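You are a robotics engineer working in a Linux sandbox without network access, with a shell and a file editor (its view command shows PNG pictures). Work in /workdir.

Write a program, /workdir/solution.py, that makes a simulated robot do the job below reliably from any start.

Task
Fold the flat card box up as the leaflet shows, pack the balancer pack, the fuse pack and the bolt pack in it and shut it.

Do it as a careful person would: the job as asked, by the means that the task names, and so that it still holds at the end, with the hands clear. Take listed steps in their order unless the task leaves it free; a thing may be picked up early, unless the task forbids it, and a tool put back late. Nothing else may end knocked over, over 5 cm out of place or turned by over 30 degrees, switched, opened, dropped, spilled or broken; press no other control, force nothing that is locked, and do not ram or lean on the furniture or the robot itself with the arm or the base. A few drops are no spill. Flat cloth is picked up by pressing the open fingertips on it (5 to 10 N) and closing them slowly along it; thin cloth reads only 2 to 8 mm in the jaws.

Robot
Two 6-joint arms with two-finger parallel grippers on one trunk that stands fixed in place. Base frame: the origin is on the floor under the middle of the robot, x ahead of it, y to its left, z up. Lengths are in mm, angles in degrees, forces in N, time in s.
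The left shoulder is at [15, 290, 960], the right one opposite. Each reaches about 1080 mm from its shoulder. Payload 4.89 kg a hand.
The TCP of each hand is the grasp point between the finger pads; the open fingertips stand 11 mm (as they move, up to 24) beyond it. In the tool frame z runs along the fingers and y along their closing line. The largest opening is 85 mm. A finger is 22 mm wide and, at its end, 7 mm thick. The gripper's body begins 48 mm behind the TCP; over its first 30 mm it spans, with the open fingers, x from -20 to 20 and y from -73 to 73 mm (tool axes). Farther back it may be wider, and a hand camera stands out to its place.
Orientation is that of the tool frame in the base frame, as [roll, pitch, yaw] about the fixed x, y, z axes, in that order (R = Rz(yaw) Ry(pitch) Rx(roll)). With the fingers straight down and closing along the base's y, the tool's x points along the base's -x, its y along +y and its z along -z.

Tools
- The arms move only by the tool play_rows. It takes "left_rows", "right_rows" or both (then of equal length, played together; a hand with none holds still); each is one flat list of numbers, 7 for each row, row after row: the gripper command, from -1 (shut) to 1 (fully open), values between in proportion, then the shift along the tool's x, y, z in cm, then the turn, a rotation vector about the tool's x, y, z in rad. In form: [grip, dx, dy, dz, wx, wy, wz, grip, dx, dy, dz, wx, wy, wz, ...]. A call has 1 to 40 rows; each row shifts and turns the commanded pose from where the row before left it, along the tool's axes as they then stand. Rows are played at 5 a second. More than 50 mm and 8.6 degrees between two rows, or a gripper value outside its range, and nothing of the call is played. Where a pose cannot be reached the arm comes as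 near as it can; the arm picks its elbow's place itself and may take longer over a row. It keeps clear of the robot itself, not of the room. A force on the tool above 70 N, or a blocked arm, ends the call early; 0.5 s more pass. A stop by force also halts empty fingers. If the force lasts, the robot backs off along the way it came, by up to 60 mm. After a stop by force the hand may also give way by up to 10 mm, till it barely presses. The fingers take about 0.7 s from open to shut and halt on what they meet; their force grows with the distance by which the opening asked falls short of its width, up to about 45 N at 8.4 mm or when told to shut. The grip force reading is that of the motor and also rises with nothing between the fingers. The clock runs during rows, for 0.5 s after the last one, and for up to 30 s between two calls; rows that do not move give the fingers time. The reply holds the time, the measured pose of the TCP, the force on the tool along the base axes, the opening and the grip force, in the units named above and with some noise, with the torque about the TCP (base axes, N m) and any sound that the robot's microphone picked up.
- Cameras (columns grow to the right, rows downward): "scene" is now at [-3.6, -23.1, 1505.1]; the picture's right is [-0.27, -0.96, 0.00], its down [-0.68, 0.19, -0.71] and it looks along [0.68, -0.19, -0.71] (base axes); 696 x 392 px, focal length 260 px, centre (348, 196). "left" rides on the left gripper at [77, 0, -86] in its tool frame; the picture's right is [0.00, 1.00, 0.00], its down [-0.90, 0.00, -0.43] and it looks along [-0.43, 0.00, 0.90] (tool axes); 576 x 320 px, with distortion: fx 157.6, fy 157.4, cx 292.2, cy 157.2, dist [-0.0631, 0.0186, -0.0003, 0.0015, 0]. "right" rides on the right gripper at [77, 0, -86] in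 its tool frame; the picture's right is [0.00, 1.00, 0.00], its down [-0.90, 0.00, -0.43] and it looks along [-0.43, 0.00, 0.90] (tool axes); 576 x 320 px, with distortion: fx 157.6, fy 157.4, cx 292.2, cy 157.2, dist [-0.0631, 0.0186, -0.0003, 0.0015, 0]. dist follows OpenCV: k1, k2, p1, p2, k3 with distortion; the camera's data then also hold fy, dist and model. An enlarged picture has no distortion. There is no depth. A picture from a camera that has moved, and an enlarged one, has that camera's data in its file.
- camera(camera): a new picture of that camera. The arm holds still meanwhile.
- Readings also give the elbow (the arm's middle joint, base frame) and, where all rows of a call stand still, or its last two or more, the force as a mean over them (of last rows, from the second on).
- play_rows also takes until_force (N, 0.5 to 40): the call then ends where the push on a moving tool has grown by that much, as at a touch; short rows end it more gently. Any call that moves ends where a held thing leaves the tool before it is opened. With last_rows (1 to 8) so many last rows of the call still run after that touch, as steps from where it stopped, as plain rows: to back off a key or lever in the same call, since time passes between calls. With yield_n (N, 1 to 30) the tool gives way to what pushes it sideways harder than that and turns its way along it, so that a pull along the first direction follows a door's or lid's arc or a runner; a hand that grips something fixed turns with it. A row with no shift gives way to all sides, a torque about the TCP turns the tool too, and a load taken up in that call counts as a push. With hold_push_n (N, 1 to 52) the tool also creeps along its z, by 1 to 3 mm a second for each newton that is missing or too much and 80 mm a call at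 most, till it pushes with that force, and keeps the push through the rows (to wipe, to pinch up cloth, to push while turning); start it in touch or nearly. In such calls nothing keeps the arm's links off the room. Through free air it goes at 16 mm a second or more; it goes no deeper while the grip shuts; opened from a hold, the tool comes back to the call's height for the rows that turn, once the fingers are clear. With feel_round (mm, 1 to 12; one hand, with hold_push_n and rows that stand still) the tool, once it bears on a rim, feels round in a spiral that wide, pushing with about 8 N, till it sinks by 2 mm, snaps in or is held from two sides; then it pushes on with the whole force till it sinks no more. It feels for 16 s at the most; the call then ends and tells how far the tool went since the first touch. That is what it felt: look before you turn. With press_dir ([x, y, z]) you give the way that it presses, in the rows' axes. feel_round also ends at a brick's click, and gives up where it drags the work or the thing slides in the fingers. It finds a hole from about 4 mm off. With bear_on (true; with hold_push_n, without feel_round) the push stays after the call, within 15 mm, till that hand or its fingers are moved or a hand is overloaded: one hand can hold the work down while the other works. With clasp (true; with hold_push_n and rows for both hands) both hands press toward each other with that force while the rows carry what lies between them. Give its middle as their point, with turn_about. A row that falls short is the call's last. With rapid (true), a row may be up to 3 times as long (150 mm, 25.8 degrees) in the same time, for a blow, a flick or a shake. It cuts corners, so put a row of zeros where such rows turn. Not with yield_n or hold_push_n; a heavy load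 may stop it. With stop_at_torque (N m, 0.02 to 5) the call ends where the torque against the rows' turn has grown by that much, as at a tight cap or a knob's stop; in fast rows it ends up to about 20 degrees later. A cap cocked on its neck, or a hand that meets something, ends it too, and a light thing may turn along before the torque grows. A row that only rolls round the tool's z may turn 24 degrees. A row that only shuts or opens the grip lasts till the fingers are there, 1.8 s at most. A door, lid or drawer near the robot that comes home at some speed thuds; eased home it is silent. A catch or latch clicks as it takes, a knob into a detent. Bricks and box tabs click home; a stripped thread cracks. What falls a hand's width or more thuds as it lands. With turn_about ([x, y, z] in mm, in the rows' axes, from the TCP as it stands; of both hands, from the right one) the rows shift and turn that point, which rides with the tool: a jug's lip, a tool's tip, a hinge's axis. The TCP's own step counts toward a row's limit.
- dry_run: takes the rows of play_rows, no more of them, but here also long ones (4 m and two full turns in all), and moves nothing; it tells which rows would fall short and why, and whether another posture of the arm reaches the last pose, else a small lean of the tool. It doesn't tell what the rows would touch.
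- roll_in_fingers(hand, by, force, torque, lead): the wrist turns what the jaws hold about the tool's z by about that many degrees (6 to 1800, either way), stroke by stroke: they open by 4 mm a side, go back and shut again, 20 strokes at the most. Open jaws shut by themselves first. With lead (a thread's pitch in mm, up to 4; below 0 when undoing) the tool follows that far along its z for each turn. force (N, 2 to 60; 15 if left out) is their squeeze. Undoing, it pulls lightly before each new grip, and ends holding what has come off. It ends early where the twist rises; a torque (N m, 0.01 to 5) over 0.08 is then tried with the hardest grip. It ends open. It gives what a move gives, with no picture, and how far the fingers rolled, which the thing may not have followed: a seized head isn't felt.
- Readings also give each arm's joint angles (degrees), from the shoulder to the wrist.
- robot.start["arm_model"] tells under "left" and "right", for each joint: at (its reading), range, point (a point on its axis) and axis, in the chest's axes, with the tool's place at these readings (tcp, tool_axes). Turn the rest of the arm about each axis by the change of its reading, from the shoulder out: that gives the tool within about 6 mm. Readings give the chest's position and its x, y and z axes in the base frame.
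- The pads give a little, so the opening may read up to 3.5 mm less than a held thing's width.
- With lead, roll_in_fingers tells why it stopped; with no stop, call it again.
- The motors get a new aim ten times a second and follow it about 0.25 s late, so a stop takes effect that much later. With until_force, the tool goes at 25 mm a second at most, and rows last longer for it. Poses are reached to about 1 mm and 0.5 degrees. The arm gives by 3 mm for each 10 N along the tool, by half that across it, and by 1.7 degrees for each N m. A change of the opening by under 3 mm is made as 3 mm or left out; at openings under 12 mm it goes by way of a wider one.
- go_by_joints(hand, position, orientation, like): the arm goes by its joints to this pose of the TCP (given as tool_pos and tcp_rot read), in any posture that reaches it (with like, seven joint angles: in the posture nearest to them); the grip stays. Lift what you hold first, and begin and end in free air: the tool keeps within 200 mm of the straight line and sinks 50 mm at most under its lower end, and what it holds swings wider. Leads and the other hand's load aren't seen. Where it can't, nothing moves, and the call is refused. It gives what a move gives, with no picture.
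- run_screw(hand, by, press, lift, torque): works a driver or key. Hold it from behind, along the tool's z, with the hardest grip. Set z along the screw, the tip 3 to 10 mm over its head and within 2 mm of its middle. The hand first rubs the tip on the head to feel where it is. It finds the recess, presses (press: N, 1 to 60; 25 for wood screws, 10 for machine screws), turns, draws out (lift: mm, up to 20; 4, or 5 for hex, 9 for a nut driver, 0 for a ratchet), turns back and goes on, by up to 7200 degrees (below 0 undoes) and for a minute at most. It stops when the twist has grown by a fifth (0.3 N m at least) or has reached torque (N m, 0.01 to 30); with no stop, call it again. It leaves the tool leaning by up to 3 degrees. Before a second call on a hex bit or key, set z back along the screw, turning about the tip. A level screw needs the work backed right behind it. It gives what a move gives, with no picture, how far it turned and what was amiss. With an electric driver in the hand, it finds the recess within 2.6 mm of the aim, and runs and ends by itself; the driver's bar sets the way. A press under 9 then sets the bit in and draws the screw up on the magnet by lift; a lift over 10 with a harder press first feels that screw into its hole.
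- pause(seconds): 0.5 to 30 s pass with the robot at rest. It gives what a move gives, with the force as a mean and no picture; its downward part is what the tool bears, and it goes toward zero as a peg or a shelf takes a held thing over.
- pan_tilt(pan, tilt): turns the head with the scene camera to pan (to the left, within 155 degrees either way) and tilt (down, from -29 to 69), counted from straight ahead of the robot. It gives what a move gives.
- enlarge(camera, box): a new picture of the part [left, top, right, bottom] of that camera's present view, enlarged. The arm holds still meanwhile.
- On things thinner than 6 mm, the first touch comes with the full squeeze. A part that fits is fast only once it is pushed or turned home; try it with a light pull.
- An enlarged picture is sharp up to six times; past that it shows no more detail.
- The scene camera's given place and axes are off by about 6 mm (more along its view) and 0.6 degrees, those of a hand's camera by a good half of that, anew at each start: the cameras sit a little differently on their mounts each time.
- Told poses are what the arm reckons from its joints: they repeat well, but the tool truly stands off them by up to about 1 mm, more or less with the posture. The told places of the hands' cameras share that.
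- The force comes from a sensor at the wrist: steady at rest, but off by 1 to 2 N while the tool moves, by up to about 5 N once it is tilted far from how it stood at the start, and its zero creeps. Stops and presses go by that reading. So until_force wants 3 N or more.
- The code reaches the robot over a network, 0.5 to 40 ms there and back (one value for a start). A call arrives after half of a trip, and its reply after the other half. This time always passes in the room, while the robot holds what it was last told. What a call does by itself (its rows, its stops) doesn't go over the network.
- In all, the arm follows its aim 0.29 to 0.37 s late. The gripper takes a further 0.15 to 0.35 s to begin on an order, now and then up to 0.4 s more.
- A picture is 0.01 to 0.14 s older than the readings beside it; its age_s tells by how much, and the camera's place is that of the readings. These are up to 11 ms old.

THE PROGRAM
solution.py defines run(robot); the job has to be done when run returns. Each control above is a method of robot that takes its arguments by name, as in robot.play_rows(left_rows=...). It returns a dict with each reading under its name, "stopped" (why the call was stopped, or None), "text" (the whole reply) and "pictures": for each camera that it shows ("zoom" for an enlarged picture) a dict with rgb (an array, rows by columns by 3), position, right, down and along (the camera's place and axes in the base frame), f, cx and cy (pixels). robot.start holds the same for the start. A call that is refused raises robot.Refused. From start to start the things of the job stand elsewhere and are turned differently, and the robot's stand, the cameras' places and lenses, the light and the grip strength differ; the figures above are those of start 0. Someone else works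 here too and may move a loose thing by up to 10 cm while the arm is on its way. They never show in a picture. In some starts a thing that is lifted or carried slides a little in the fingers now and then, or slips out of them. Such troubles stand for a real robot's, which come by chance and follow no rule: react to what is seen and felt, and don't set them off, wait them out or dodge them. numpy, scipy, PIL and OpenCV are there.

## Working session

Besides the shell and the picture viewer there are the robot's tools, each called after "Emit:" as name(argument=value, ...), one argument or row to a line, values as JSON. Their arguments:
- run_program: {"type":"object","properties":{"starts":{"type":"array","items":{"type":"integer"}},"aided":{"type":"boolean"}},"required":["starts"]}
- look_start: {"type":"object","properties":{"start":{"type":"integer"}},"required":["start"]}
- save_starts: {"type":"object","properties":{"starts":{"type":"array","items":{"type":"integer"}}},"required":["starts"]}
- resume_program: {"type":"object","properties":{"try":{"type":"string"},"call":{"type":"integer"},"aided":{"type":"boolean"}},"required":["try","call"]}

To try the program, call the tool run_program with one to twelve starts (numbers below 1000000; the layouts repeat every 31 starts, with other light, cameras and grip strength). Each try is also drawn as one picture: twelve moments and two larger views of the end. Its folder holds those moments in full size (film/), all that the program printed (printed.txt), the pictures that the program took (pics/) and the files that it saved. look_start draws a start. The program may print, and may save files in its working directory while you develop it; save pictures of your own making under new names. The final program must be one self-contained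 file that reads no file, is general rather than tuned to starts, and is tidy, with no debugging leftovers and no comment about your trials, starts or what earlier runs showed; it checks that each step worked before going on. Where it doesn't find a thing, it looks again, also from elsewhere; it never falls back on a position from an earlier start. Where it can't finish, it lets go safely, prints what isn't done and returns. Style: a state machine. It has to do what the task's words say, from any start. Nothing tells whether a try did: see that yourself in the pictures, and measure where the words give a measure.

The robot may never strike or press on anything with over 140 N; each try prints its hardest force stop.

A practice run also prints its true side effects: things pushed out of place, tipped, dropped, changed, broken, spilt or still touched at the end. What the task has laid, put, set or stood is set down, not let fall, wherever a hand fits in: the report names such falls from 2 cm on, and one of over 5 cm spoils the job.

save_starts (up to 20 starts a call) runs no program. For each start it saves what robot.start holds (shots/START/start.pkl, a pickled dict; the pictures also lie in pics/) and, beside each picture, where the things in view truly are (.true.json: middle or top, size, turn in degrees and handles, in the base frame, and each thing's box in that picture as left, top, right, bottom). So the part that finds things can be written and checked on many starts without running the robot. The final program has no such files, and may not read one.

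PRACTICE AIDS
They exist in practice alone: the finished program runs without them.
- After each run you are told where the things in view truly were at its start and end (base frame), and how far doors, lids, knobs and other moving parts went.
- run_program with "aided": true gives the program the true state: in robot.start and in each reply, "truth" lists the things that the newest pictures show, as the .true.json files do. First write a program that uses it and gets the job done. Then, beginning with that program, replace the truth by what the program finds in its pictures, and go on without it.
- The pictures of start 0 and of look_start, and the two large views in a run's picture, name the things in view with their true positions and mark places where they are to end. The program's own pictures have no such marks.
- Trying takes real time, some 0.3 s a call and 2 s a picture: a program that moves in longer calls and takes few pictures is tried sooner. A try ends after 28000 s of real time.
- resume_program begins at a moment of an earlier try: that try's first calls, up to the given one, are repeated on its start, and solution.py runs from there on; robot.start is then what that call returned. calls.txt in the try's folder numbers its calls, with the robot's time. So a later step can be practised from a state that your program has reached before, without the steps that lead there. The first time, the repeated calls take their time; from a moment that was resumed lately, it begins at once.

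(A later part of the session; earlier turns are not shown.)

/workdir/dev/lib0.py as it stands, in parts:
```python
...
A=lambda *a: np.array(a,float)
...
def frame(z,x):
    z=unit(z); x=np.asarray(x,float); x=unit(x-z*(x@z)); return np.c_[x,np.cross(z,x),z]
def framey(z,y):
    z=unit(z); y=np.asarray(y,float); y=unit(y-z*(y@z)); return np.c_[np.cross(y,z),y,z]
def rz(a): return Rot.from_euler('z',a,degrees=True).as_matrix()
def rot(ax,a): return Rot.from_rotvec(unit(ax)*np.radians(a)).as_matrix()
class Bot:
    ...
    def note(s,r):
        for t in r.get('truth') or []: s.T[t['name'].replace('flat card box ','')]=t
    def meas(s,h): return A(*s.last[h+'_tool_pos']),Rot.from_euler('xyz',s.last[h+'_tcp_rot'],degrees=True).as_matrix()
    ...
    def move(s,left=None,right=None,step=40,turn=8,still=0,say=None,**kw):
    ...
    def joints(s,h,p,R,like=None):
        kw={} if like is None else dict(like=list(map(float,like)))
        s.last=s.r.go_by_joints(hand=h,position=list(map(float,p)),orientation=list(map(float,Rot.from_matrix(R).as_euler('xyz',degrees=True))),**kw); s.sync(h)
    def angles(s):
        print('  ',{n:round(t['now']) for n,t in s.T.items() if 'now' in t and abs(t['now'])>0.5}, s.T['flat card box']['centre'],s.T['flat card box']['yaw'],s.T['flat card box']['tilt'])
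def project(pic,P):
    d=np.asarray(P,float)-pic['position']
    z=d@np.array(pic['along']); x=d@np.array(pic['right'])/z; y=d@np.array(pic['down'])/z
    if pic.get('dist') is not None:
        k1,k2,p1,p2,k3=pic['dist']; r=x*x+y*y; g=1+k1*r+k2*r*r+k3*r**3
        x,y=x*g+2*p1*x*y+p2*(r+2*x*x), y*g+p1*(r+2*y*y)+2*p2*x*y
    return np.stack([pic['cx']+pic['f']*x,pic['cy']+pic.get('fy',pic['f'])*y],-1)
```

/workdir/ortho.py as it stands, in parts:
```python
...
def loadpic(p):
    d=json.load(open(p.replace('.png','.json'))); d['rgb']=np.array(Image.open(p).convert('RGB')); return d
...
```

Emit:
run_program(
  starts=[9],
  aided=true,
)

```text
start 9: the program ran to its end; ended at 28 s after 22 calls; force stops 0; side effects: none; picture: runs/003_start9/film.png
truly, at the start (base frame, mm): flat card box middle [741.0, -273.0, 741.0], turned -177.0 degrees; balancer pack middle [1004.0, 16.0, 749.0], turned 147.0 degrees; flat card box inside top [741.0, -275.0, 743.0], turned -177.0 degrees; fuse pack middle [975.0, -87.0, 748.0], turned -7.0 degrees; bolt pack middle [786.0, 66.0, 748.0], turned -43.0 degrees; flat card box right lid wing middle [646.0, -481.0, 741.0], turned to 0.0 degrees (shut 90.0, open 0.0); flat card box right back ear middle [628.0, -380.0, 741.0], turned to 0.0 degrees (shut 90.0, open 0.0); flat card box lid middle [753.0, -471.0, 741.0], turned to -0.0 degrees (shut 90.0, open 0.0); flat card box back wall middle [747.0, -375.0, 741.0], turned to -0.0 degrees (shut 90.0, open 0.0); flat card box lid flap middle [759.0, -563.0, 741.0], turned to 0.0 degrees (shut 90.0, open 0.0); flat card box right side middle [622.0, -280.0, 741.0], turned to -0.0 degrees (shut 90.0, open 0.0); flat card box left lid wing middle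 [861.0, -468.0, 741.0], turned to 0.0 degrees (shut 90.0, open 0.0); flat card box left back ear middle [866.0, -366.0, 741.0], turned to 0.0 degrees (shut 90.0, open 0.0); flat card box left side middle [860.0, -266.0, 741.0], turned to -0.0 degrees (shut 90.0, open 0.0); flat card box right front ear middle [616.0, -181.0, 741.0], turned to -0.0 degrees (shut 90.0, open 0.0); flat card box front wall middle [735.0, -172.0, 741.0], turned to -0.0 degrees (shut 90.0, open 0.0)
truly, at the end (base frame, mm): flat card box middle [765.0, -273.0, 742.0], turned -177.0 degrees; balancer pack middle [1004.0, 16.0, 749.0], turned 147.0 degrees; flat card box inside top [765.0, -275.0, 743.0], turned -177.0 degrees; fuse pack middle [975.0, -87.0, 748.0], turned -7.0 degrees; bolt pack middle [786.0, 66.0, 748.0], turned -43.0 degrees; flat card box front wall middle [760.0, -171.0, 742.0], turned to 0.0 degrees (shut 90.0, open 0.0); flat card box back wall middle [770.0, -375.0, 742.0], turned to 0.0 degrees (shut 90.0, open 0.0); flat card box left side middle [884.0, -267.0, 742.0], turned to 0.0 degrees (shut 90.0, open 0.0); flat card box right side middle [646.0, -279.0, 742.0], turned to 0.0 degrees (shut 90.0, open 0.0); flat card box wall top middle [758.0, -140.0, 742.0], turned to -0.0 degrees (shut 90.0, open 0.0); flat card box left front ear middle [879.0, -167.0, 742.0], turned to 0.0 degrees (shut 90.0, open 0.0); flat card box left back ear middle [889.0, -367.0, 742.0], turned to 0.0 degrees (shut 90.0, open 0.0); flat card box right front ear middle [641.0, -179.0, 742.0], turned to 0.0 degrees (shut 90.0, open 0.0); flat card box right back ear middle [651.0, -379.0, 742.0], turned to 0.0 degrees (shut 90.0, open 0.0); flat card box inner wall middle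 [757.0, -110.0, 742.0], turned to -0.0 degrees (shut 90.0, open 0.0); flat card box lid middle [775.0, -471.0, 742.0], turned to -0.0 degrees (shut 90.0, open 0.0)
truly, parts that move: flat card box right lid wing turns from 90 (shut) to 0 (open) degrees: 0 at the start, 0 to 0 on the way, 0 at the end; flat card box right back ear turns from 90 (shut) to 0 (open) degrees: 0 at the start, 0 to 0 on the way, 0 at the end; flat card box lid turns from 90 (shut) to 0 (open) degrees: -0 at the start, -0 to -0 on the way, -0 at the end; flat card box back wall turns from 90 (shut) to 0 (open) degrees: -0 at the start, -0 to -0 on the way, 0 at the end; flat card box lid flap turns from 90 (shut) to 0 (open) degrees: 0 at the start, 0 to 0 on the way, 0 at the end; flat card box right side turns from 90 (shut) to 0 (open) degrees: -0 at the start, -0 to -0 on the way, 0 at the end; flat card box left lid wing turns from 90 (shut) to 0 (open) degrees: 0 at the start, 0 to 0 on the way, 0 at the end; flat card box left back ear turns from 90 (shut) to 0 (open) degrees: 0 at the start, 0 to 0 on the way, 0 at the end
side', 'fuse pack', 'bolt pack', 'flat card box back wall', 'flat card box left back ear', 'flat card box left side', 'flat card box lid', 'flat card box right back ear', 'flat card box right side', 'flat card box front wall', 'flat card box left lid wing', 'flat card box left front ear', 'flat card box wall top', 'flat card box right lid wing']
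b left t 3.9 p [ 560.    60.3 1000.1] err [0.  0.3 0.1] F [ 0.3 -0.1  0.3] w 0.0
c left t 8.8 p [ 450.5   60.5 1150.2] err [0.5 0.5 0.2] F [ 0.8 -2.3 -1.7] w 0.0
c left t 11.6 p [ 450.4   60.4 1150.1] err [0.4 0.4 0.1] F [ 0.4 -2.4 -1.6] w 85.2
d right t 13.5 p [ 740.9 -272.5  781.4] err [-0.1  0.5  1.4] F [ 0.2 -0.3  0.4] w 0.0
   STOP stopped in row 9 (right hand): the force on the tool changed by as much as was asked; the commanded pose now lies on the row's line, as far along as the tool got
e right t 15.9 p [ 740.7 -272.5  766.9] err [0. 0. 0.] F [-0.2 -0.2  1.1] w 0.0
time_s: 15.9
left_tool_pos: [450.4, 60.5, 1150.1]
left_tcp_rot: [144.8, 41.6, 3.7]
left_ft_force: [0.9, -1.9, -1.6]
left_wrist_torque: [0.02, 0.17, -0.15]
left_gripper_width: 85.2
left_gripper_force: 0.0
left_joint angles: [8.5, 8.6, 0.0, 85.3, 60.1, 47.4, -167.6]
left_elbow: [122.1, 404.2, 1380.0]
right_tool_pos: [740.7, -272.5, 766.9]
right_tcp_rot: [179.9, -0.1, 179.9]
right_ft_force: [-0.2, -0.2, 1.1]
right_wrist_torque: [0.02, -0.03, 0.0]
right_gripper_width: 0.0
right_gripper_force: 13.5
right_joint angles: [1.1, 43.2, 0.0, 88.4, 131.5, 89.9, 1.3]
right_elbow: [351.0, -406.9, 1269.9]
right joints allow a turn about the tool's z of: [170.0, -170.0]
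chest position: [-0.1, 0.1, 959.9]
chest axes: [[1.0, 0.0, 0.0], [0.0, 1.0, 0.0], [0.0, 0.0, 1.0]]
head pan, tilt: [-8.4, 43.0]
stopped in row 9 (right hand): the force on the tool changed by as much as was asked; the commanded pose now lies on the row's line, as far along as the tool got
f right t 17.2 p [ 740.7 -272.5  766.9] err [0. 0. 0.] F [-0.2  0.1  0.5] w 0.0
g right t 18.8 p [ 740.7 -272.5  766.7] err [0.  0.  2.8] F [-2.1 -0.3  6.3] w 0.0
h right t 20.1 p [ 740.7 -272.5  766.7] err [0.  0.  2.8] F [-2.  -0.5  6.5] w 0.0
h right t 21.4 p [ 740.7 -272.5  766.7] err [0.  0.  2.8] F [-1.9 -0.2  6.3] w 0.0
i right t 23.5 p [ 750.9 -272.4  766.9] err [0.2 0.1 3. ] F [-2.7 -0.7  6.1] w 0.0
i right t 26.2 p [ 770.7 -272.1  766.9] err [0.  0.4 3. ] F [-3.2 -0.6  6.5] w 0.0
j right t 27.7 p [ 771.3 -272.7  797. ] err [ 0.6 -0.2  0.1] F [-0.5  0.2 -0.7] w 0.0
   {} [765.0, -273.0, 742.0] -177.0 0
```

```bash
cd /workdir; head -40 runs/003_start9/printed.txt | cut -c1-600; cat runs/003_start9/calls.txt | cut -c1-200; ls runs/003_start9/pics; cat > mont.py <<'EOF'
import sys,glob,os
from PIL import Image, ImageDraw
# mont.py RUN cols [scale] [first last]
d=sorted(glob.glob(f'/workdir/runs/{sys.argv[1]}*'))[-1] if sys.argv[1]!='-' else sorted(glob.glob('/workdir/runs/*'))[-1]
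cols=int(sys.argv[2]); W=int(sys.argv[3]) if len(sys.argv)>3 else 576
fs=[f for f in sorted(glob.glob(d+'/pics/*.png')) if not os.path.basename(f).startswith('000')]
if len(sys.argv)>4: fs=eval('fs['+sys.argv[4]+']') if ':' in sys.argv[4] else [fs[int(i)] for i in sys.argv[4].split(',')]
H=int(W*0.56); o=Image.new('RGB',(W*cols,H*((len(fs)+cols-1)//cols)))
for k,f in enumerate(fs):
    im=Image.open(f).convert('RGB').resize((W,H),Image.LANCZOS); ImageDraw.Draw(im).text((3,3),os.path.basename(f)[:-4],fill=(255,0,0)); o.paste(im,((k%cols)*W,(k//cols)*H))
o.save('/workdir/v/m.png'); print(d,len(fs))
EOF
python3 mont.py - 3
```

```text
<class 'list'> dict_keys(['position', 'right', 'down', 'along', 'f', 'cx', 'cy', 'fy', 'dist', 'model', 'age_s', 'rgb'])
a right t 1.7 p [ 772.9 -329.6  969.4] err [-0.5  0.4  0.2] F [ 0.8 -1.  -0.6] w 0.0
time_s: 1.7
left_tool_pos: [547.9, 117.7, 1080.7]
left_tcp_rot: [-180.0, 0.1, 180.0]
left_ft_force: [0.0, -0.1, 0.2]
left_wrist_torque: [0.01, -0.04, 0.0]
left_gripper_width: 85.2
left_gripper_force: 0.1
left_joint angles: [18.3, 9.5, 0.0, 88.8, 98.3, 90.0, 18.3]
left_elbow: [124.1, 390.9, 1379.1]
right_tool_pos: [772.9, -329.6, 969.4]
right_tcp_rot: [179.9, -25.5, -180.0]
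right_ft_force: [0.8, -1.0, -0.6]
right_wrist_torque: [0.15, 0.11, -0.06]
right_gripper_width: 0.0
right_gripper_force: 18.7
right_joint angles: [-3.1, 50.7, 0.0, 39.1, 64.3, 91.2, -2.8]
right_elbow: [388.9, -430.8, 1229.1]
right joints allow a turn about the tool's z of: [170.0, -170.0]
chest position: [0.0, 0.2, 959.9]
chest axes: [[1.0, 0.0002, 0.0], [-0.0002, 1.0, -0.0001], [0.0, 0.0001, 1.0]]
head pan, tilt: [-8.4, 43.0]
dict_keys(['stopped', 'text', 'time_s', 'left_tool_pos', 'left_tcp_rot', 'left_ft_force', 'left_wrist_torque', 'left_gripper_width', 'left_gripper_force', 'left_joint angles', 'left_elbow', 'right_tool_pos', 'right_tcp_rot', 'right_ft_force', 'right_wrist_torque', 'right_gripper_width', 'right_gripper_force', 'right_joint angles', 'right_elbow', "right joints allow a turn about the tool's z of", 'chest position', 'chest axes', 'head pan, tilt', 'truth', 'pictures']) dict_keys([])
1.92 times; it has an f, cx and cy of its own dict_keys(['stopped', 'text', '1.92 times; it has an f, cx and cy of its own', 'truth', 'pictures']) ['flat card box', 'balancer pack', 'flat card box inside', 'fuse pack', 'bolt pack', 'flat card box back wall', 'flat card box left back ear', 'flat card box left side', 'flat card box lid', 'flat card box right back ear', 'flat card box right side', 'flat card box front wall', 'flat card box left lid wing', 'flat card box left front ear', 'flat card box wall top', 'flat card box right lid wing']
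b left t 3.9 p [ 560.    60.3 1000.1] err [0.  0.3 0.1] F [ 0.3 -0.1  0.3] w 0.0
c left t 8.8 p [ 450.5   60.5 1150.2] err [0.5 0.5 0.2] F [ 0.8 -2.3 -1.7] w 0.0
c left t 11.6 p [ 450.4   60.4 1150.1] err [0.4 0.4 0.1] F [ 0.4 -2.4 -1.6] w 85.2
d right t 13.5 p [ 740.9 -272.5  781.4] err [-0.1  0.5  1.4] F [ 0.2 -0.3  0.4] w 0.0
   STOP stopped in row 9 (right hand): the force on the tool changed by as much as was asked; the commanded pose now lies on the row's line, as far along as the tool got
e right t 15.9 p [ 740.7 -272.5  766.9] err [0. 0. 0.] F [-0.2 -0.2  1.1] w 0.0
time_s: 15.9
left_tool_pos: [450.4, 60.5, 1150.1]
left_tcp_rot: [144.8, 41.6, 3.7]
left_ft_force: [0.9, -1.9, -1.6]
left_wrist_torque: [0.02, 0.17, -0.15]
left_gripper_width: 85.2
left_gripper_force: 0.0
left_joint angles: [8.5, 8.6, 0.0, 85.3, 60.1, 47.4, -167.6]
left_elbow: [122.1, 404.2, 1380.0]
1 1.7 s play_rows
2 1.8 s enlarge
3 1.8 s enlarge
4 1.8 s enlarge
5 1.9 s enlarge
6 1.9 s enlarge
7 3.9 s play_rows
8 3.9 s enlarge
9 8.8 s play_rows
10 8.9 s enlarge
11 11.6 s play_rows
12 11.6 s enlarge
13 13.5 s play_rows
14 15.9 s play_rows
15 17.2 s play_rows
16 18.8 s play_rows
17 20.1 s play_rows
18 21.4 s play_rows
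19 23.5 s play_rows
20 26.2 s play_rows
21 27.7 s play_rows
22 27.7 s enlarge
000_left.json
000_left.png
000_right.json
000_right.png
000_scene.json
000_scene.png
002_zoom.json
002_zoom.png
003_zoom.json
003_zoom.png
004_zoom.json
004_zoom.png
005_zoom.json
005_zoom.png
006_zoom.json
006_zoom.png
008_zoom.json
008_zoom.png
011_zoom.json
011_zoom.png
013_zoom.json
013_zoom.png
026_zoom.json
026_zoom.png
/workdir/runs/003_start9 9
```

View /workdir/v/m.png

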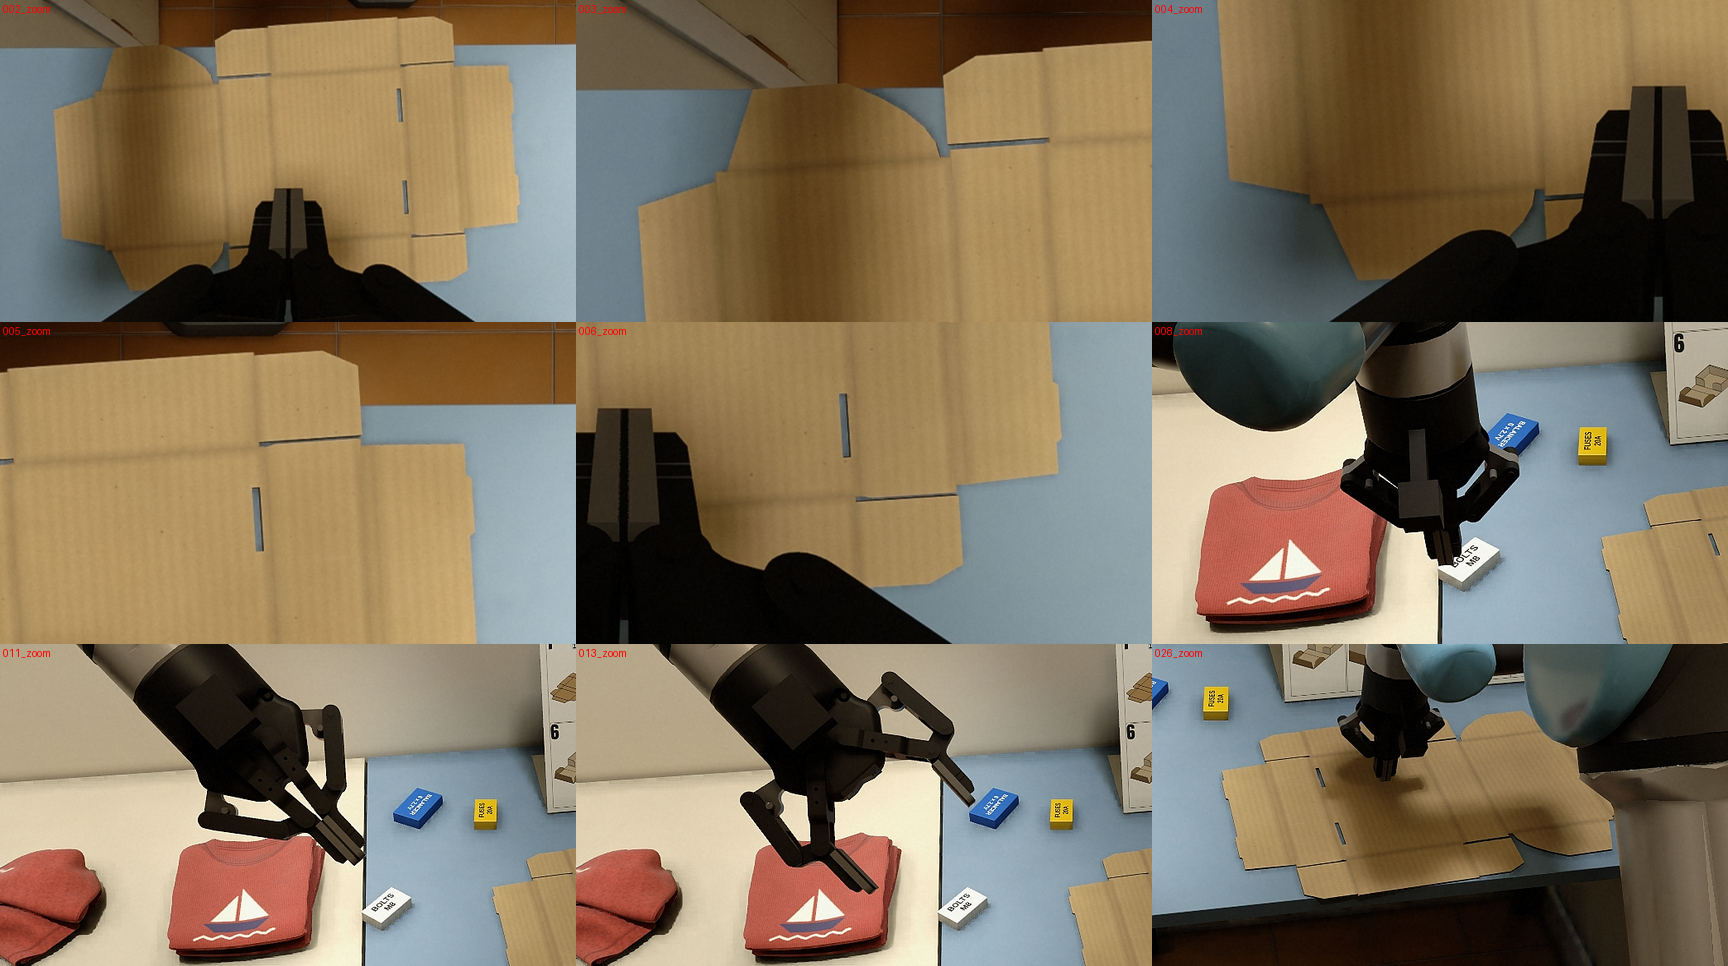

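```bash
cd /workdir; cat > /tmp/o.py <<'EOF'
import sys; sys.path.insert(0,'/workdir')
from ortho import *
a=np.radians(-176.5); c=np.array([741,-273.3])
s=1/3
X,Y=np.meshgrid(np.arange(160,-160,-s),np.arange(-205,325,s),indexing='ij')
P=np.stack([c[0]+X*np.cos(a)-Y*np.sin(a),c[1]+X*np.sin(a)+Y*np.cos(a),X*0+743],-1)
o=None
for n in (2,3,4,5,6):
    pic=loadpic(f'runs/003_start9/pics/00{n}_zoom.png')
    uv=project(pic,P).astype(np.float32)-.5
    im=cv2.remap(pic['rgb'],uv[...,0],uv[...,1],cv2.INTER_CUBIC)
    m=(uv[...,0]>2)&(uv[...,0]<573)&(uv[...,1]>2)&(uv[...,1]<317)
    if o is None:o=im
    o[m]=im[m]
g=o.copy()
for x in range(-150,160,10):
    cv2.line(g,(0,(160-x)*3),(2000,(160-x)*3),(255,255,255) if x%50 else (255,0,0)); cv2.putText(o,str(x),(0,(160-x)*3),0,.35,(0,0,0))
for y in range(-200,325,10):
    cv2.line(g,((y+205)*3,0),((y+205)*3,2000),(255,255,255) if y%50 else (255,0,0))
    if y%20==0: cv2.putText(o,str(y),((y+205)*3-10,955),0,.35,(0,0,0))
Image.fromarray(cv2.addWeighted(o,.7,g,.3,0)).save('v/m.png')
EOF
python3 /tmp/o.py
cat >> dev/lib0.py <<'EOF'
class Box:
    def __init__(s,c,yaw): s.c=A(c[0],c[1],740); s.R=rz(yaw)
    def p(s,*v): return s.c+s.R@np.array(v,float).ravel()
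    def d(s,*v): return s.R@np.array(v,float).ravel()
    def inv(s,p): return s.R.T@(p-s.c)
def zs(b,P,w=120):
    if not hasattr(b,'sc'): b.sc=b.r.start['pictures'].get('scene') or b.r.camera(camera='scene')['pictures']['scene']
    u,v=project(b.sc,P); r=b.r.enlarge(camera='scene',box=[u-w/2,v-w*.28,u+w/2,v+w*.28]); b.note(r); return r
EOF
cat > dev/e2.py <<'EOF'
def run(robot):
    b=Bot(robot)
    B=Box((741,-273.3),-176.5)
    def tip(p,R): return np.asarray(p)-R[:,2]*24
    # left holds the floor, leaning
    RL=framey([0.3,-0.6,-0.75],[1,0.5,0])
    RL=frame([0.3,-0.6,-0.75],[-0.3,0.6,-0.6])
    pl=B.p(-20,-100,3)
    b.move(left=[(tip(pl+A(0,0,120),RL),RL,0),(tip(pl+A(0,0,20),RL),RL)],say='l')
    b.move(left=[(tip(pl-A(0,0,10),RL),RL)],step=3,until_force=4,say='l')
    b.move(left=[(b.cmd['left'][0]-A(0,0,4),RL)],still=2,say='l')
    zs(b,B.p(0,0,50),200)
    RR=framey([0.5,0.2,-0.8],B.d(0,-1,0))
    RR=B.R@frame([-0.5,0,-0.866],[1,0,0])
    # fingertip corner that leads
    off=A(-11,0,24)
    def at(x,z,y=30): return (B.p(x,y,z)-RR@off,RR,0)
    b.move(right=[at(170,100),at(160,-8)],say='r')
    b.move(right=[at(143,-8)],step=5,say='r')
    def arc(a,r=50): return at(91.4+r*np.cos(np.radians(a))+1.5*np.sin(np.radians(a)),1.5+r*np.sin(np.radians(a))-1.5*np.cos(np.radians(a)))
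    last=0
    for a in (30,0,60,0,90,20,120,40,150,60):
        r=b.move(right=[arc(x) for x in np.linspace(last,a,int(abs(a-last)/8)+2)],still=3,say=f'a={a}')
        last=a
        zs(b,B.p(50,0,30),140); b.angles()
    for i in range(3):
        robot.pause(seconds=10); zs(b,B.p(50,0,30),140); b.angles()
EOF
cat dev/lib0.py dev/e2.py > solution.py
```

```text
(no output)
```

View /workdir/v/m.png

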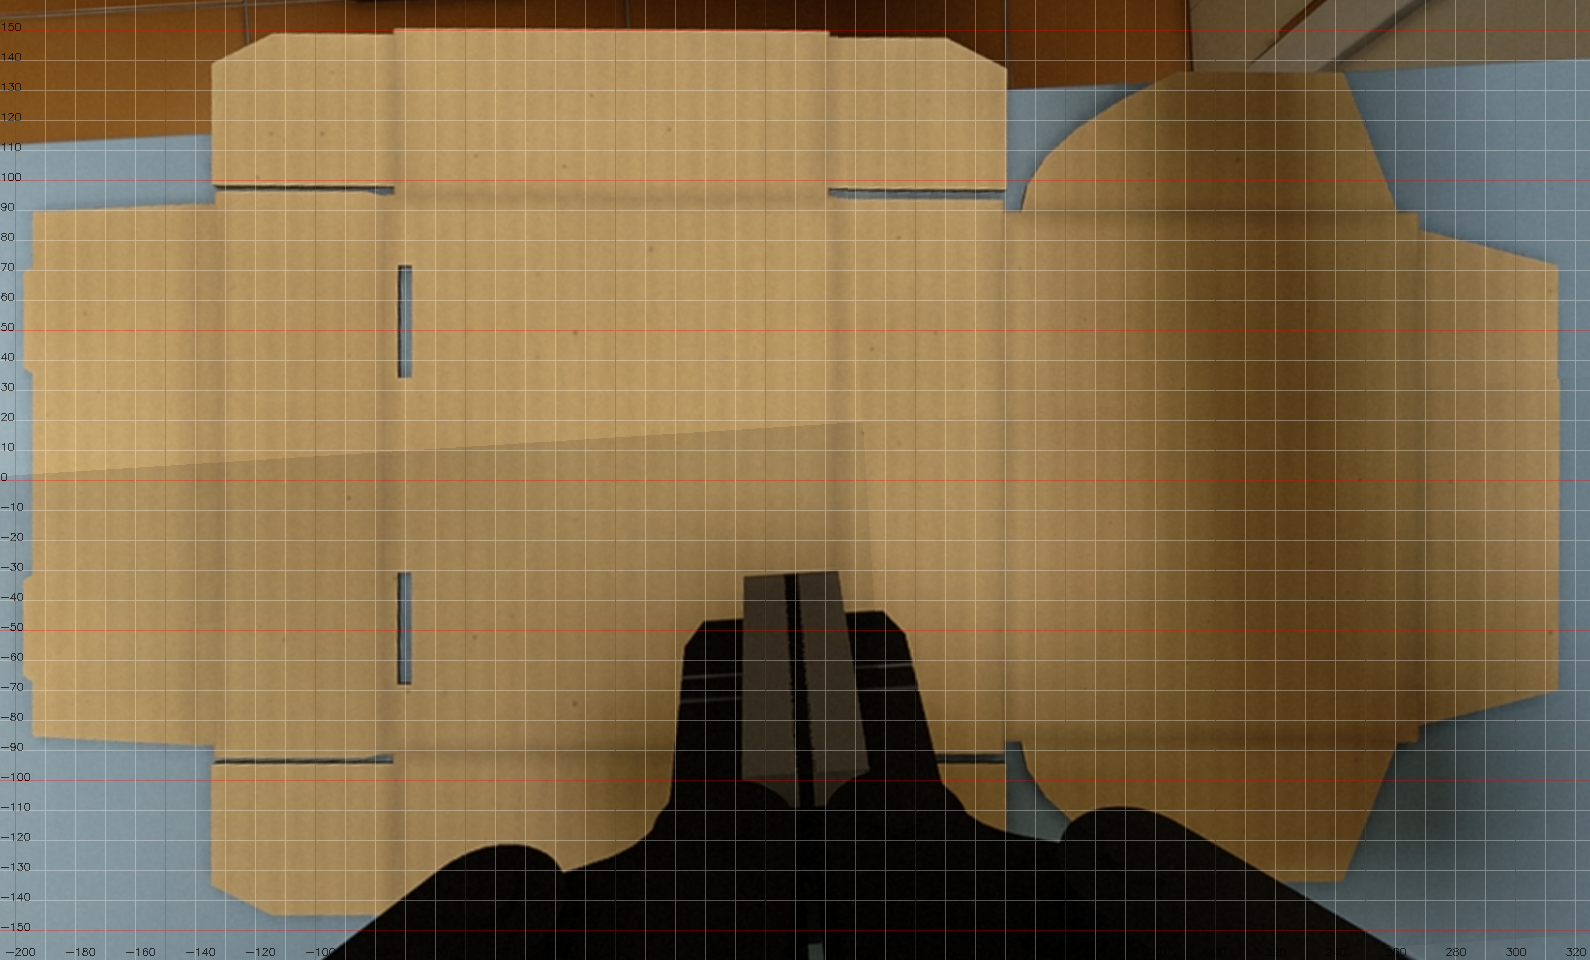

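Emit:
run_program(
  starts=[9],
  aided=true,
)

```text
start 9: the program ran to its end; ended at 77 s after 32 calls; force stops 0; side effects: spares box front is still touched; picture: runs/004_start9/film.png
truly, at the start (base frame, mm): flat card box middle [741.0, -273.0, 741.0], turned -177.0 degrees; balancer pack middle [1004.0, 16.0, 749.0], turned 147.0 degrees; flat card box inside top [741.0, -275.0, 743.0], turned -177.0 degrees; fuse pack middle [975.0, -87.0, 748.0], turned -7.0 degrees; bolt pack middle [786.0, 66.0, 748.0], turned -43.0 degrees; flat card box right lid wing middle [646.0, -481.0, 741.0], turned to 0.0 degrees (shut 90.0, open 0.0); flat card box right back ear middle [628.0, -380.0, 741.0], turned to 0.0 degrees (shut 90.0, open 0.0); flat card box lid middle [753.0, -471.0, 741.0], turned to -0.0 degrees (shut 90.0, open 0.0); flat card box back wall middle [747.0, -375.0, 741.0], turned to -0.0 degrees (shut 90.0, open 0.0); flat card box lid flap middle [759.0, -563.0, 741.0], turned to 0.0 degrees (shut 90.0, open 0.0); flat card box right side middle [622.0, -280.0, 741.0], turned to -0.0 degrees (shut 90.0, open 0.0); flat card box left lid wing middle [861.0, -468.0, 741.0], turned to 0.0 degrees (shut 90.0, open 0.0); flat card box left back ear middle [866.0, -366.0, 741.0], turned to 0.0 degrees (shut 90.0, open 0.0); flat card box left side middle [860.0, -266.0, 741.0], turned to -0.0 degrees (shut 90.0, open 0.0); flat card box right front ear middle [616.0, -181.0, 741.0], turned to -0.0 degrees (shut 90.0, open 0.0); flat card box front wall middle [735.0, -172.0, 741.0], turned to -0.0 degrees (shut 90.0, open 0.0)
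truly, at the end (base frame, mm): flat card box middle [747.0, -273.0, 742.0], turned -174.0 degrees; balancer pack middle [1004.0, 16.0, 749.0], turned 147.0 degrees; flat card box inside top [747.0, -275.0, 743.0], turned -174.0 degrees; fuse pack middle [975.0, -87.0, 748.0], turned -7.0 degrees; bolt pack middle [786.0, 66.0, 748.0], turned -43.0 degrees; flat card box front wall middle [737.0, -172.0, 741.0], turned to -0.0 degrees (shut 90.0, open 0.0); flat card box wall top middle [734.0, -141.0, 742.0], turned to 1.3 degrees (shut 90.0, open 0.0); flat card box inner wall middle [730.0, -111.0, 742.0], turned to 0.1 degrees (shut 90.0, open 0.0); flat card box right side middle [628.0, -286.0, 742.0], turned to -0.0 degrees (shut 90.0, open 0.0); flat card box right back ear middle [639.0, -385.0, 742.0], turned to -0.0 degrees (shut 90.0, open 0.0); flat card box left front ear middle [855.0, -162.0, 742.0], turned to 0.7 degrees (shut 90.0, open 0.0); flat card box right front ear middle [618.0, -186.0, 742.0], turned to 0.7 degrees (shut 90.0, open 0.0); flat card box left side middle [866.0, -261.0, 742.0], turned to 0.0 degrees (shut 90.0, open 0.0); flat card box back wall middle [757.0, -375.0, 742.0], turned to -0.0 degrees (shut 90.0, open 0.0); flat card box right lid wing middle [660.0, -485.0, 742.0], turned to -0.0 degrees (shut 90.0, open 0.0); flat card box lid middle [767.0, -471.0, 742.0], turned to 0.0 degrees (shut 90.0, open 0.0)
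truly, parts that move: flat card box right lid wing turns from 90 (shut) to 0 (open) degrees: 0 at the start, 0 to 0 on the way, -0 at the end; flat card box right back ear turns from 90 (shut) to 0 (open) degrees: 0 at the start, 0 to 0 on the way, -0 at the end; flat card box lid turns from 90 (shut) to 0 (open) degrees: -0 at the start, -0.3 to -0 on the way, 0 at the end; flat card box back wall turns from 90 (shut) to 0 (open) degrees: -0 at the start, -1.4 to -0 on the way, -0 at the end; flat card box lid flap turns from 90 (shut) to 0 (open) degrees: 0 at the start, 0 to 0 on the way, 0 at the end; flat card box right side turns from 90 (shut) to 0 (open) degrees: -0 at the start, -0 to 11 on the way, -0 at the end; flat card box left lid wing turns from 90 (shut) to 0 (open) degrees: 0 at the start, 0 to 0 on the way, 0 at the end; flat card box left back ear turns from 90 (shut) to 0 (open) degrees: 0 at the start, 0 to 0 on the way, -0 at the end
 p [ 748.  -157.7  768.1] err [0. 0. 0.] F [ 0.4 -4.   0.8] w 0.0
l left t 6.6 p [ 747.9 -157.6  767.8] err [-0.1  0.1  3.7] F [-1.  -3.2  6.6] w 0.0
r right t 9.3 p [ 561.3 -314.4  747.6] err [-0.3 -0.1  0.3] F [-1.1  0.5  0.7] w 0.0
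r right t 10.9 p [ 578.4 -312.9  747.8] err [-0.2  0.4  0.5] F [-1.4  0.3  0.2] w 0.0
a=30 right t 13.2 p [ 585.  -313.5  780.4] err [-1.1 -0.7 -0.1] F [-4.9 -2.2 -2.1] w 0.0
   {'back wall': -1, 'right side': 11, 'right front ear': 6, 'front wall': 7, 'wall top': 3, 'left front ear': 7} [746.0, -272.0, 757.0] -175.0 10
a=0 right t 15.5 p [ 580.2 -312.8  755.6] err [-0.   0.4  0.3] F [-0.5  0.4  1. ] w 0.0
   {'right side': 1, 'right front ear': 1, 'wall top': 1, 'left front ear': 1} [745.0, -273.0, 742.0] -175.0 0
a=60 right t 18.7 p [ 603.1 -311.9  799.3] err [-0.8 -0.2 -0. ] F [-1.   0.2  0.1] w 0.0
   {'right front ear': 1, 'wall top': 1, 'left front ear': 1} [747.0, -273.0, 742.0] -174.0 0
a=0 right t 21.8 p [ 580.1 -313.   755.3] err [-0.1  0.2  0. ] F [-0.8  0.2  0.7] w 0.0
   {'right front ear': 1, 'wall top': 1, 'left front ear': 1} [747.0, -273.0, 742.0] -174.0 0
a=90 right t 25.8 p [ 628.4 -310.6  807.4] err [-0.2 -0.4  0.6] F [-1.6  0.3  0. ] w 0.0
   {'right front ear': 1, 'wall top': 1, 'left front ear': 1} [747.0, -273.0, 742.0] -174.0 0
a=20 right t 29.1 p [ 582.5 -312.6  772.8] err [-0.2  0.4  0.3] F [-0.8  0.4  0.6] w 0.0
   {'right front ear': 1, 'wall top': 1, 'left front ear': 1} [747.0, -273.0, 742.0] -174.0 0
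a=120 right t 33.2 p [ 654.1 -308.8  801. ] err [ 0.3 -0.1  0.2] F [-1.4  0.1  0.4] w 0.0
   {'right front ear': 1, 'wall top': 1, 'left front ear': 1} [747.0, -273.0, 742.0] -174.0 0
a=40 right t 37.0 p [ 591.2 -312.3  787.7] err [ 0.3  0.2 -0.1] F [-0.7  0.3  0.5] w 0.0
   {'right front ear': 1, 'wall top': 1, 'left front ear': 1} [747.0, -273.0, 742.0] -174.0 0
a=150 right t 41.3 p [ 673.  -307.3  783.2] err [0.4 0.2 0.1] F [-1.4  0.4  0.6] w 0.0
   {'right front ear': 1, 'wall top': 1, 'left front ear': 1} [747.0, -273.0, 742.0] -174.0 0
a=60 right t 45.3 p [ 604.3 -311.8  799.3] err [ 0.4 -0.1 -0. ] F [-0.7  0.2  0.1] w 0.0
   {'right front ear': 1, 'wall top': 1, 'left front ear': 1} [747.0, -273.0, 742.0] -174.0 0
   {'right front ear': 1, 'wall top': 1, 'left front ear': 1} [747.0, -273.0, 742.0] -174.0 0
   {'right front ear': 1, 'wall top': 1, 'left front ear': 1} [747.0, -273.0, 742.0] -174.0 0
   {'right front ear': 1, 'wall top': 1, 'left front ear': 1} [747.0, -273.0, 742.0] -174.0 0
```

```bash
cd /workdir; sed -i 's/pl=B.p(-20,-100,3)/pl=B.p(10,-55,3)/; s/-A(0,0,4),RL/-A(0,0,11),RL/; s/def arc(a,r=50)/def arc(a,r=45)/; s/at(143,-8)/at(137,-8)/; s/y=30/y=45/' dev/e2.py; cat dev/lib0.py dev/e2.py > solution.py
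```

```text
(no output)
```

Emit:
run_program(
  starts=[9],
  aided=true,
)

```text
start 9: the program ran to its end; ended at 78 s after 32 calls; force stops 0; side effects: spares box is still touched; spares box right front ear is still touched; picture: runs/005_start9/film.png
truly, at the start (base frame, mm): flat card box middle [741.0, -273.0, 741.0], turned -177.0 degrees; balancer pack middle [1004.0, 16.0, 749.0], turned 147.0 degrees; flat card box inside top [741.0, -275.0, 743.0], turned -177.0 degrees; fuse pack middle [975.0, -87.0, 748.0], turned -7.0 degrees; bolt pack middle [786.0, 66.0, 748.0], turned -43.0 degrees; flat card box right lid wing middle [646.0, -481.0, 741.0], turned to 0.0 degrees (shut 90.0, open 0.0); flat card box right back ear middle [628.0, -380.0, 741.0], turned to 0.0 degrees (shut 90.0, open 0.0); flat card box lid middle [753.0, -471.0, 741.0], turned to -0.0 degrees (shut 90.0, open 0.0); flat card box back wall middle [747.0, -375.0, 741.0], turned to -0.0 degrees (shut 90.0, open 0.0); flat card box lid flap middle [759.0, -563.0, 741.0], turned to 0.0 degrees (shut 90.0, open 0.0); flat card box right side middle [622.0, -280.0, 741.0], turned to -0.0 degrees (shut 90.0, open 0.0); flat card box left lid wing middle [861.0, -468.0, 741.0], turned to 0.0 degrees (shut 90.0, open 0.0); flat card box left back ear middle [866.0, -366.0, 741.0], turned to 0.0 degrees (shut 90.0, open 0.0); flat card box left side middle [860.0, -266.0, 741.0], turned to -0.0 degrees (shut 90.0, open 0.0); flat card box right front ear middle [616.0, -181.0, 741.0], turned to -0.0 degrees (shut 90.0, open 0.0); flat card box front wall middle [735.0, -172.0, 741.0], turned to -0.0 degrees (shut 90.0, open 0.0)
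truly, at the end (base frame, mm): flat card box middle [745.0, -272.0, 741.0], turned -174.0 degrees; balancer pack middle [1004.0, 16.0, 749.0], turned 147.0 degrees; flat card box inside top [745.0, -273.0, 743.0], turned -174.0 degrees; fuse pack middle [975.0, -87.0, 748.0], turned -7.0 degrees; bolt pack middle [786.0, 66.0, 748.0], turned -43.0 degrees; flat card box front wall middle [734.0, -170.0, 742.0], turned to 0.9 degrees (shut 90.0, open 0.0); flat card box right front ear middle [661.0, -180.0, 763.0], turned to -6.6 degrees (shut 90.0, open 0.0); flat card box wall top middle [731.0, -140.0, 742.0], turned to -0.0 degrees (shut 90.0, open 0.0); flat card box right side middle [674.0, -279.0, 760.0], turned to 137.4 degrees (shut 90.0, open 0.0); flat card box right back ear middle [682.0, -379.0, 763.0], turned to -6.6 degrees (shut 90.0, open 0.0); flat card box inner wall middle [728.0, -109.0, 743.0], turned to -0.0 degrees (shut 90.0, open 0.0); flat card box left front ear middle [853.0, -160.0, 742.0], turned to 1.3 degrees (shut 90.0, open 0.0); flat card box left side middle [863.0, -259.0, 742.0], turned to 0.0 degrees (shut 90.0, open 0.0); flat card box back wall middle [756.0, -373.0, 742.0], turned to 0.0 degrees (shut 90.0, open 0.0); flat card box right lid wing middle [659.0, -483.0, 742.0], turned to 0.0 degrees (shut 90.0, open 0.0); flat card box left back ear middle [874.0, -359.0, 742.0], turned to 0.0 degrees (shut 90.0, open 0.0)
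truly, parts that move: flat card box right lid wing turns from 90 (shut) to 0 (open) degrees: 0 at the start, 0 to 0 on the way, 0 at the end; flat card box right back ear turns from 90 (shut) to 0 (open) degrees: 0 at the start, -10.1 to 0 on the way, -6.6 at the end; flat card box lid turns from 90 (shut) to 0 (open) degrees: -0 at the start, -0.1 to -0 on the way, -0 at the end; flat card box back wall turns from 90 (shut) to 0 (open) degrees: -0 at the start, -1.2 to -0 on the way, 0 at the end; flat card box lid flap turns from 90 (shut) to 0 (open) degrees: 0 at the start, 0 to 0 on the way, 0 at the end; flat card box right side turns from 90 (shut) to 0 (open) degrees: -0 at the start, -0 to 139.7 on the way, 137.4 at the end; flat card box left lid wing turns from 90 (shut) to 0 (open) degrees: 0 at the start, 0 to 0 on the way, 0 at the end; flat card box left back ear turns from 90 (shut) to 0 (open) degrees: 0 at the start, 0 to 0 on the way, 0 at the end
.6  0.4] w 0.0
r right t 11.7 p [ 583.5 -327.9  747. ] err [-2.  -0.  -0.3] F [-5.5 -1.5  0.1] w 0.0
a=30 right t 14.0 p [ 590.7 -327.4  777.8] err [-0.7  0.1 -0.2] F [-3.7  1.4 -2.6] w 0.0
   {'back wall': -1, 'right side': 30, 'front wall': 2, 'left front ear': 2} [743.0, -273.0, 744.0] -176.0 2
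a=0 right t 16.4 p [ 585.9 -327.5  755.5] err [-0.2  0.4  0.2] F [-1.1  0.2  0.8] w 0.0
   {'right side': 12, 'front wall': 1, 'left front ear': 1} [743.0, -273.0, 742.0] -176.0 0
a=60 right t 19.5 p [ 606.8 -326.4  795.4] err [-0.5  0.2  0.4] F [-2.9  0.6 -2.5] w 0.0
   {'back wall': -1, 'right side': 56, 'front wall': 1, 'left front ear': 1} [743.0, -273.0, 743.0] -176.0 1
a=0 right t 22.7 p [ 585.7 -327.3  755.7] err [-0.4  0.6  0.4] F [-0.8  0.3  0.6] w 0.0
   {'right side': 27, 'front wall': 1, 'left front ear': 1} [743.0, -273.0, 742.0] -176.0 0
a=90 right t 26.6 p [ 628.5 -325.1  803.3] err [-1.   0.1  1.5] F [-4.8  1.4  0.6] w 0.0
   {'right side': 85, 'front wall': 1, 'left front ear': 1} [743.0, -273.0, 741.0] -176.0 0
a=20 right t 30.0 p [ 588.1 -327.5  771.3] err [-0.2  0.2  0.5] F [-1.4  0.4  0.6] w 0.0
   {'right side': 43, 'front wall': 1, 'left front ear': 1} [743.0, -273.0, 741.0] -176.0 0
a=120 right t 34.1 p [ 650.6 -323.7  798.4] err [-1.6  0.1  1.9] F [-6.4 -0.5  3.5] w 0.0
   {'right side': 113, 'right front ear': -8, 'front wall': 1, 'left front ear': 1} [744.0, -273.0, 741.0] -176.0 0
a=40 right t 37.9 p [ 595.5 -327.   785.2] err [-0.2  0.3  0.6] F [-1.1  0.2  0.3] w 0.0
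   {'right side': 59, 'right front ear': -1, 'front wall': 1, 'left front ear': 1} [744.0, -273.0, 741.0] -175.0 0
a=150 right t 42.2 p [ 668.5 -322.1  785. ] err [-0.7  0.7  4.4] F [-4.8  1.3  9.7] w 0.0
   {'right back ear': -10, 'right side': 140, 'right front ear': -12, 'front wall': 1, 'left front ear': 1} [745.0, -272.0, 741.0] -174.0 0
a=60 right t 46.2 p [ 607.1 -326.7  795.1] err [-0.2 -0.1  0.1] F [-0.6  0.3  0.6] w 0.0
   {'right back ear': -7, 'right side': 138, 'right front ear': -8, 'front wall': 1, 'left front ear': 1} [745.0, -272.0, 741.0] -174.0 0
   {'right back ear': -7, 'right side': 138, 'right front ear': -7, 'front wall': 1, 'left front ear': 1} [745.0, -272.0, 741.0] -174.0 0
   {'right back ear': -7, 'right side': 138, 'right front ear': -7, 'front wall': 1, 'left front ear': 1} [745.0, -272.0, 741.0] -174.0 0
   {'right back ear': -7, 'right side': 137, 'right front ear': -7, 'front wall': 1, 'left front ear': 1} [745.0, -272.0, 741.0] -174.0 0
```

```bash
cd /workdir; python3 mont.py - 4 450 0:12
```

```text
/workdir/runs/005_start9 12
```

View /workdir/v/m.png

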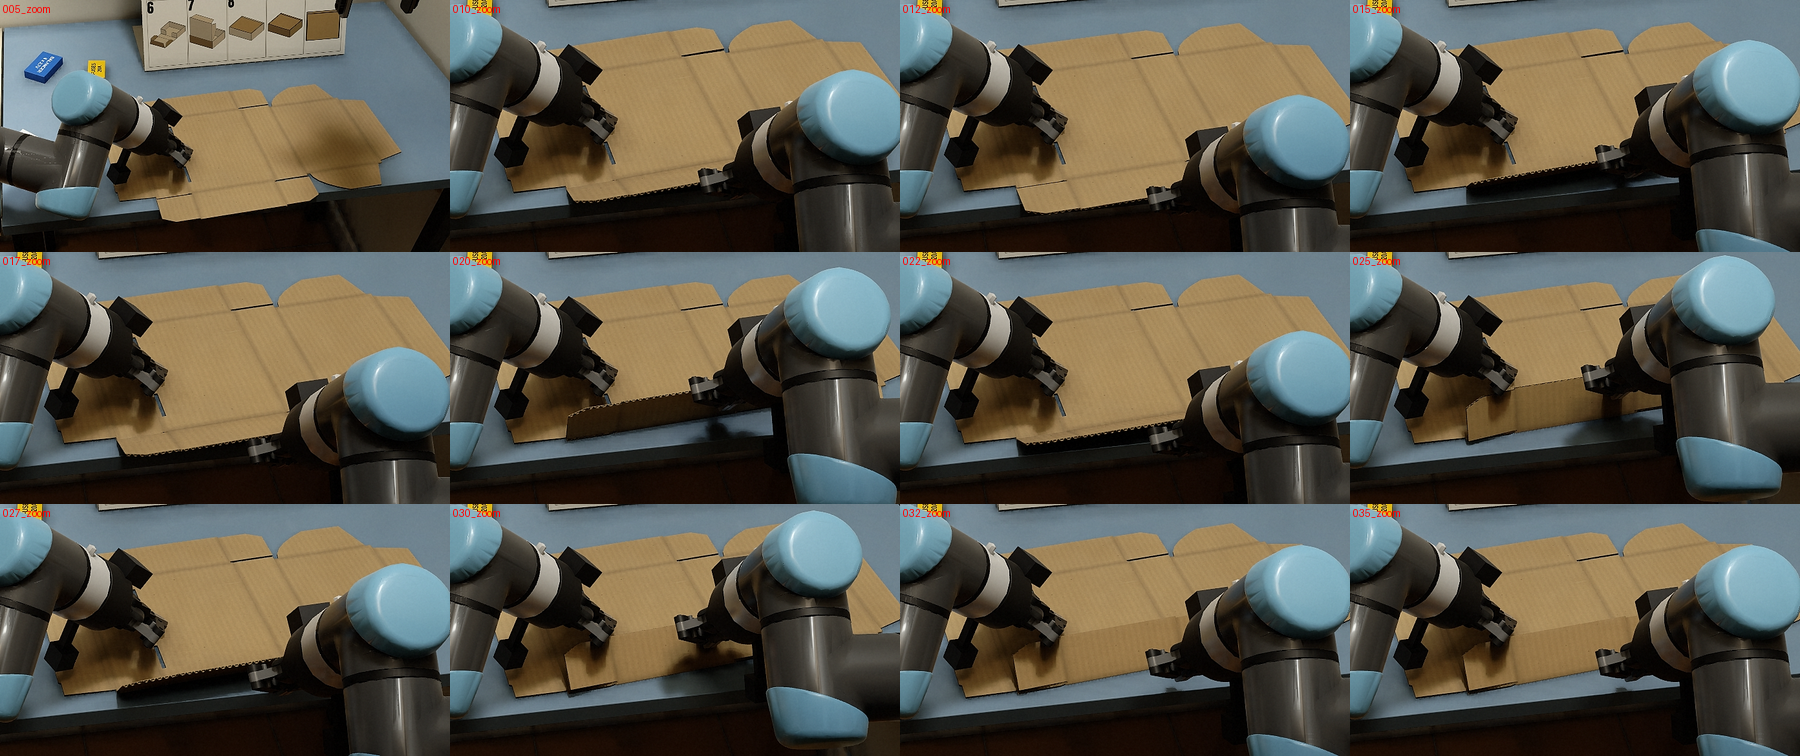

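```bash
cd /workdir; cat > dev/e3.py <<'EOF'
import pickle
def run(robot):
    b=Bot(robot)
    B=Box((745,-272),-174)
    p,R=b.cmd['left']
    b.move(left=[(p+A(0,0,4),R),(p+A(40,0,6),R),(p+A(50,30,120),R)],step=10,say='l')
    zs(b,B.p(50,0,30),140); b.angles()
    robot.pause(seconds=20); zs(b,B.p(50,0,30),140); b.angles()
    # right camera looks along +y
    RR=frame([0,0.9,0.43],[0,-0.43,0.9])
    RR=rot([1,0,0],-25)@RR
    cam=A(640,-170,1080)
    b.move(right=[(A(600,-300,1000),None)])
    b.joints('right',cam-RR@A(77,0,-86),RR)
    out=[]
    for k,(x,g) in enumerate((([-1,0,0],0),([0,1,0],0),([0,1,0],85))):
        RL=frame([0,0,-1],x)
        b.move(left=[(A(640,200,900),RL,g)],still=5,say='l')
        pic=robot.camera(camera='right')['pictures']['right']
        u,v=project(pic,A(640,200,985)); w=230
        z=robot.enlarge(camera='right',box=[u-w/2,v-w*.28,u+w/2,v+w*.28])['pictures']['zoom']
        out.append((b.meas('left'),z))
    pickle.dump(out,open('hand.pkl','wb'))
EOF
cat dev/lib0.py dev/e3.py > solution.py
```

```text
(no output)
```

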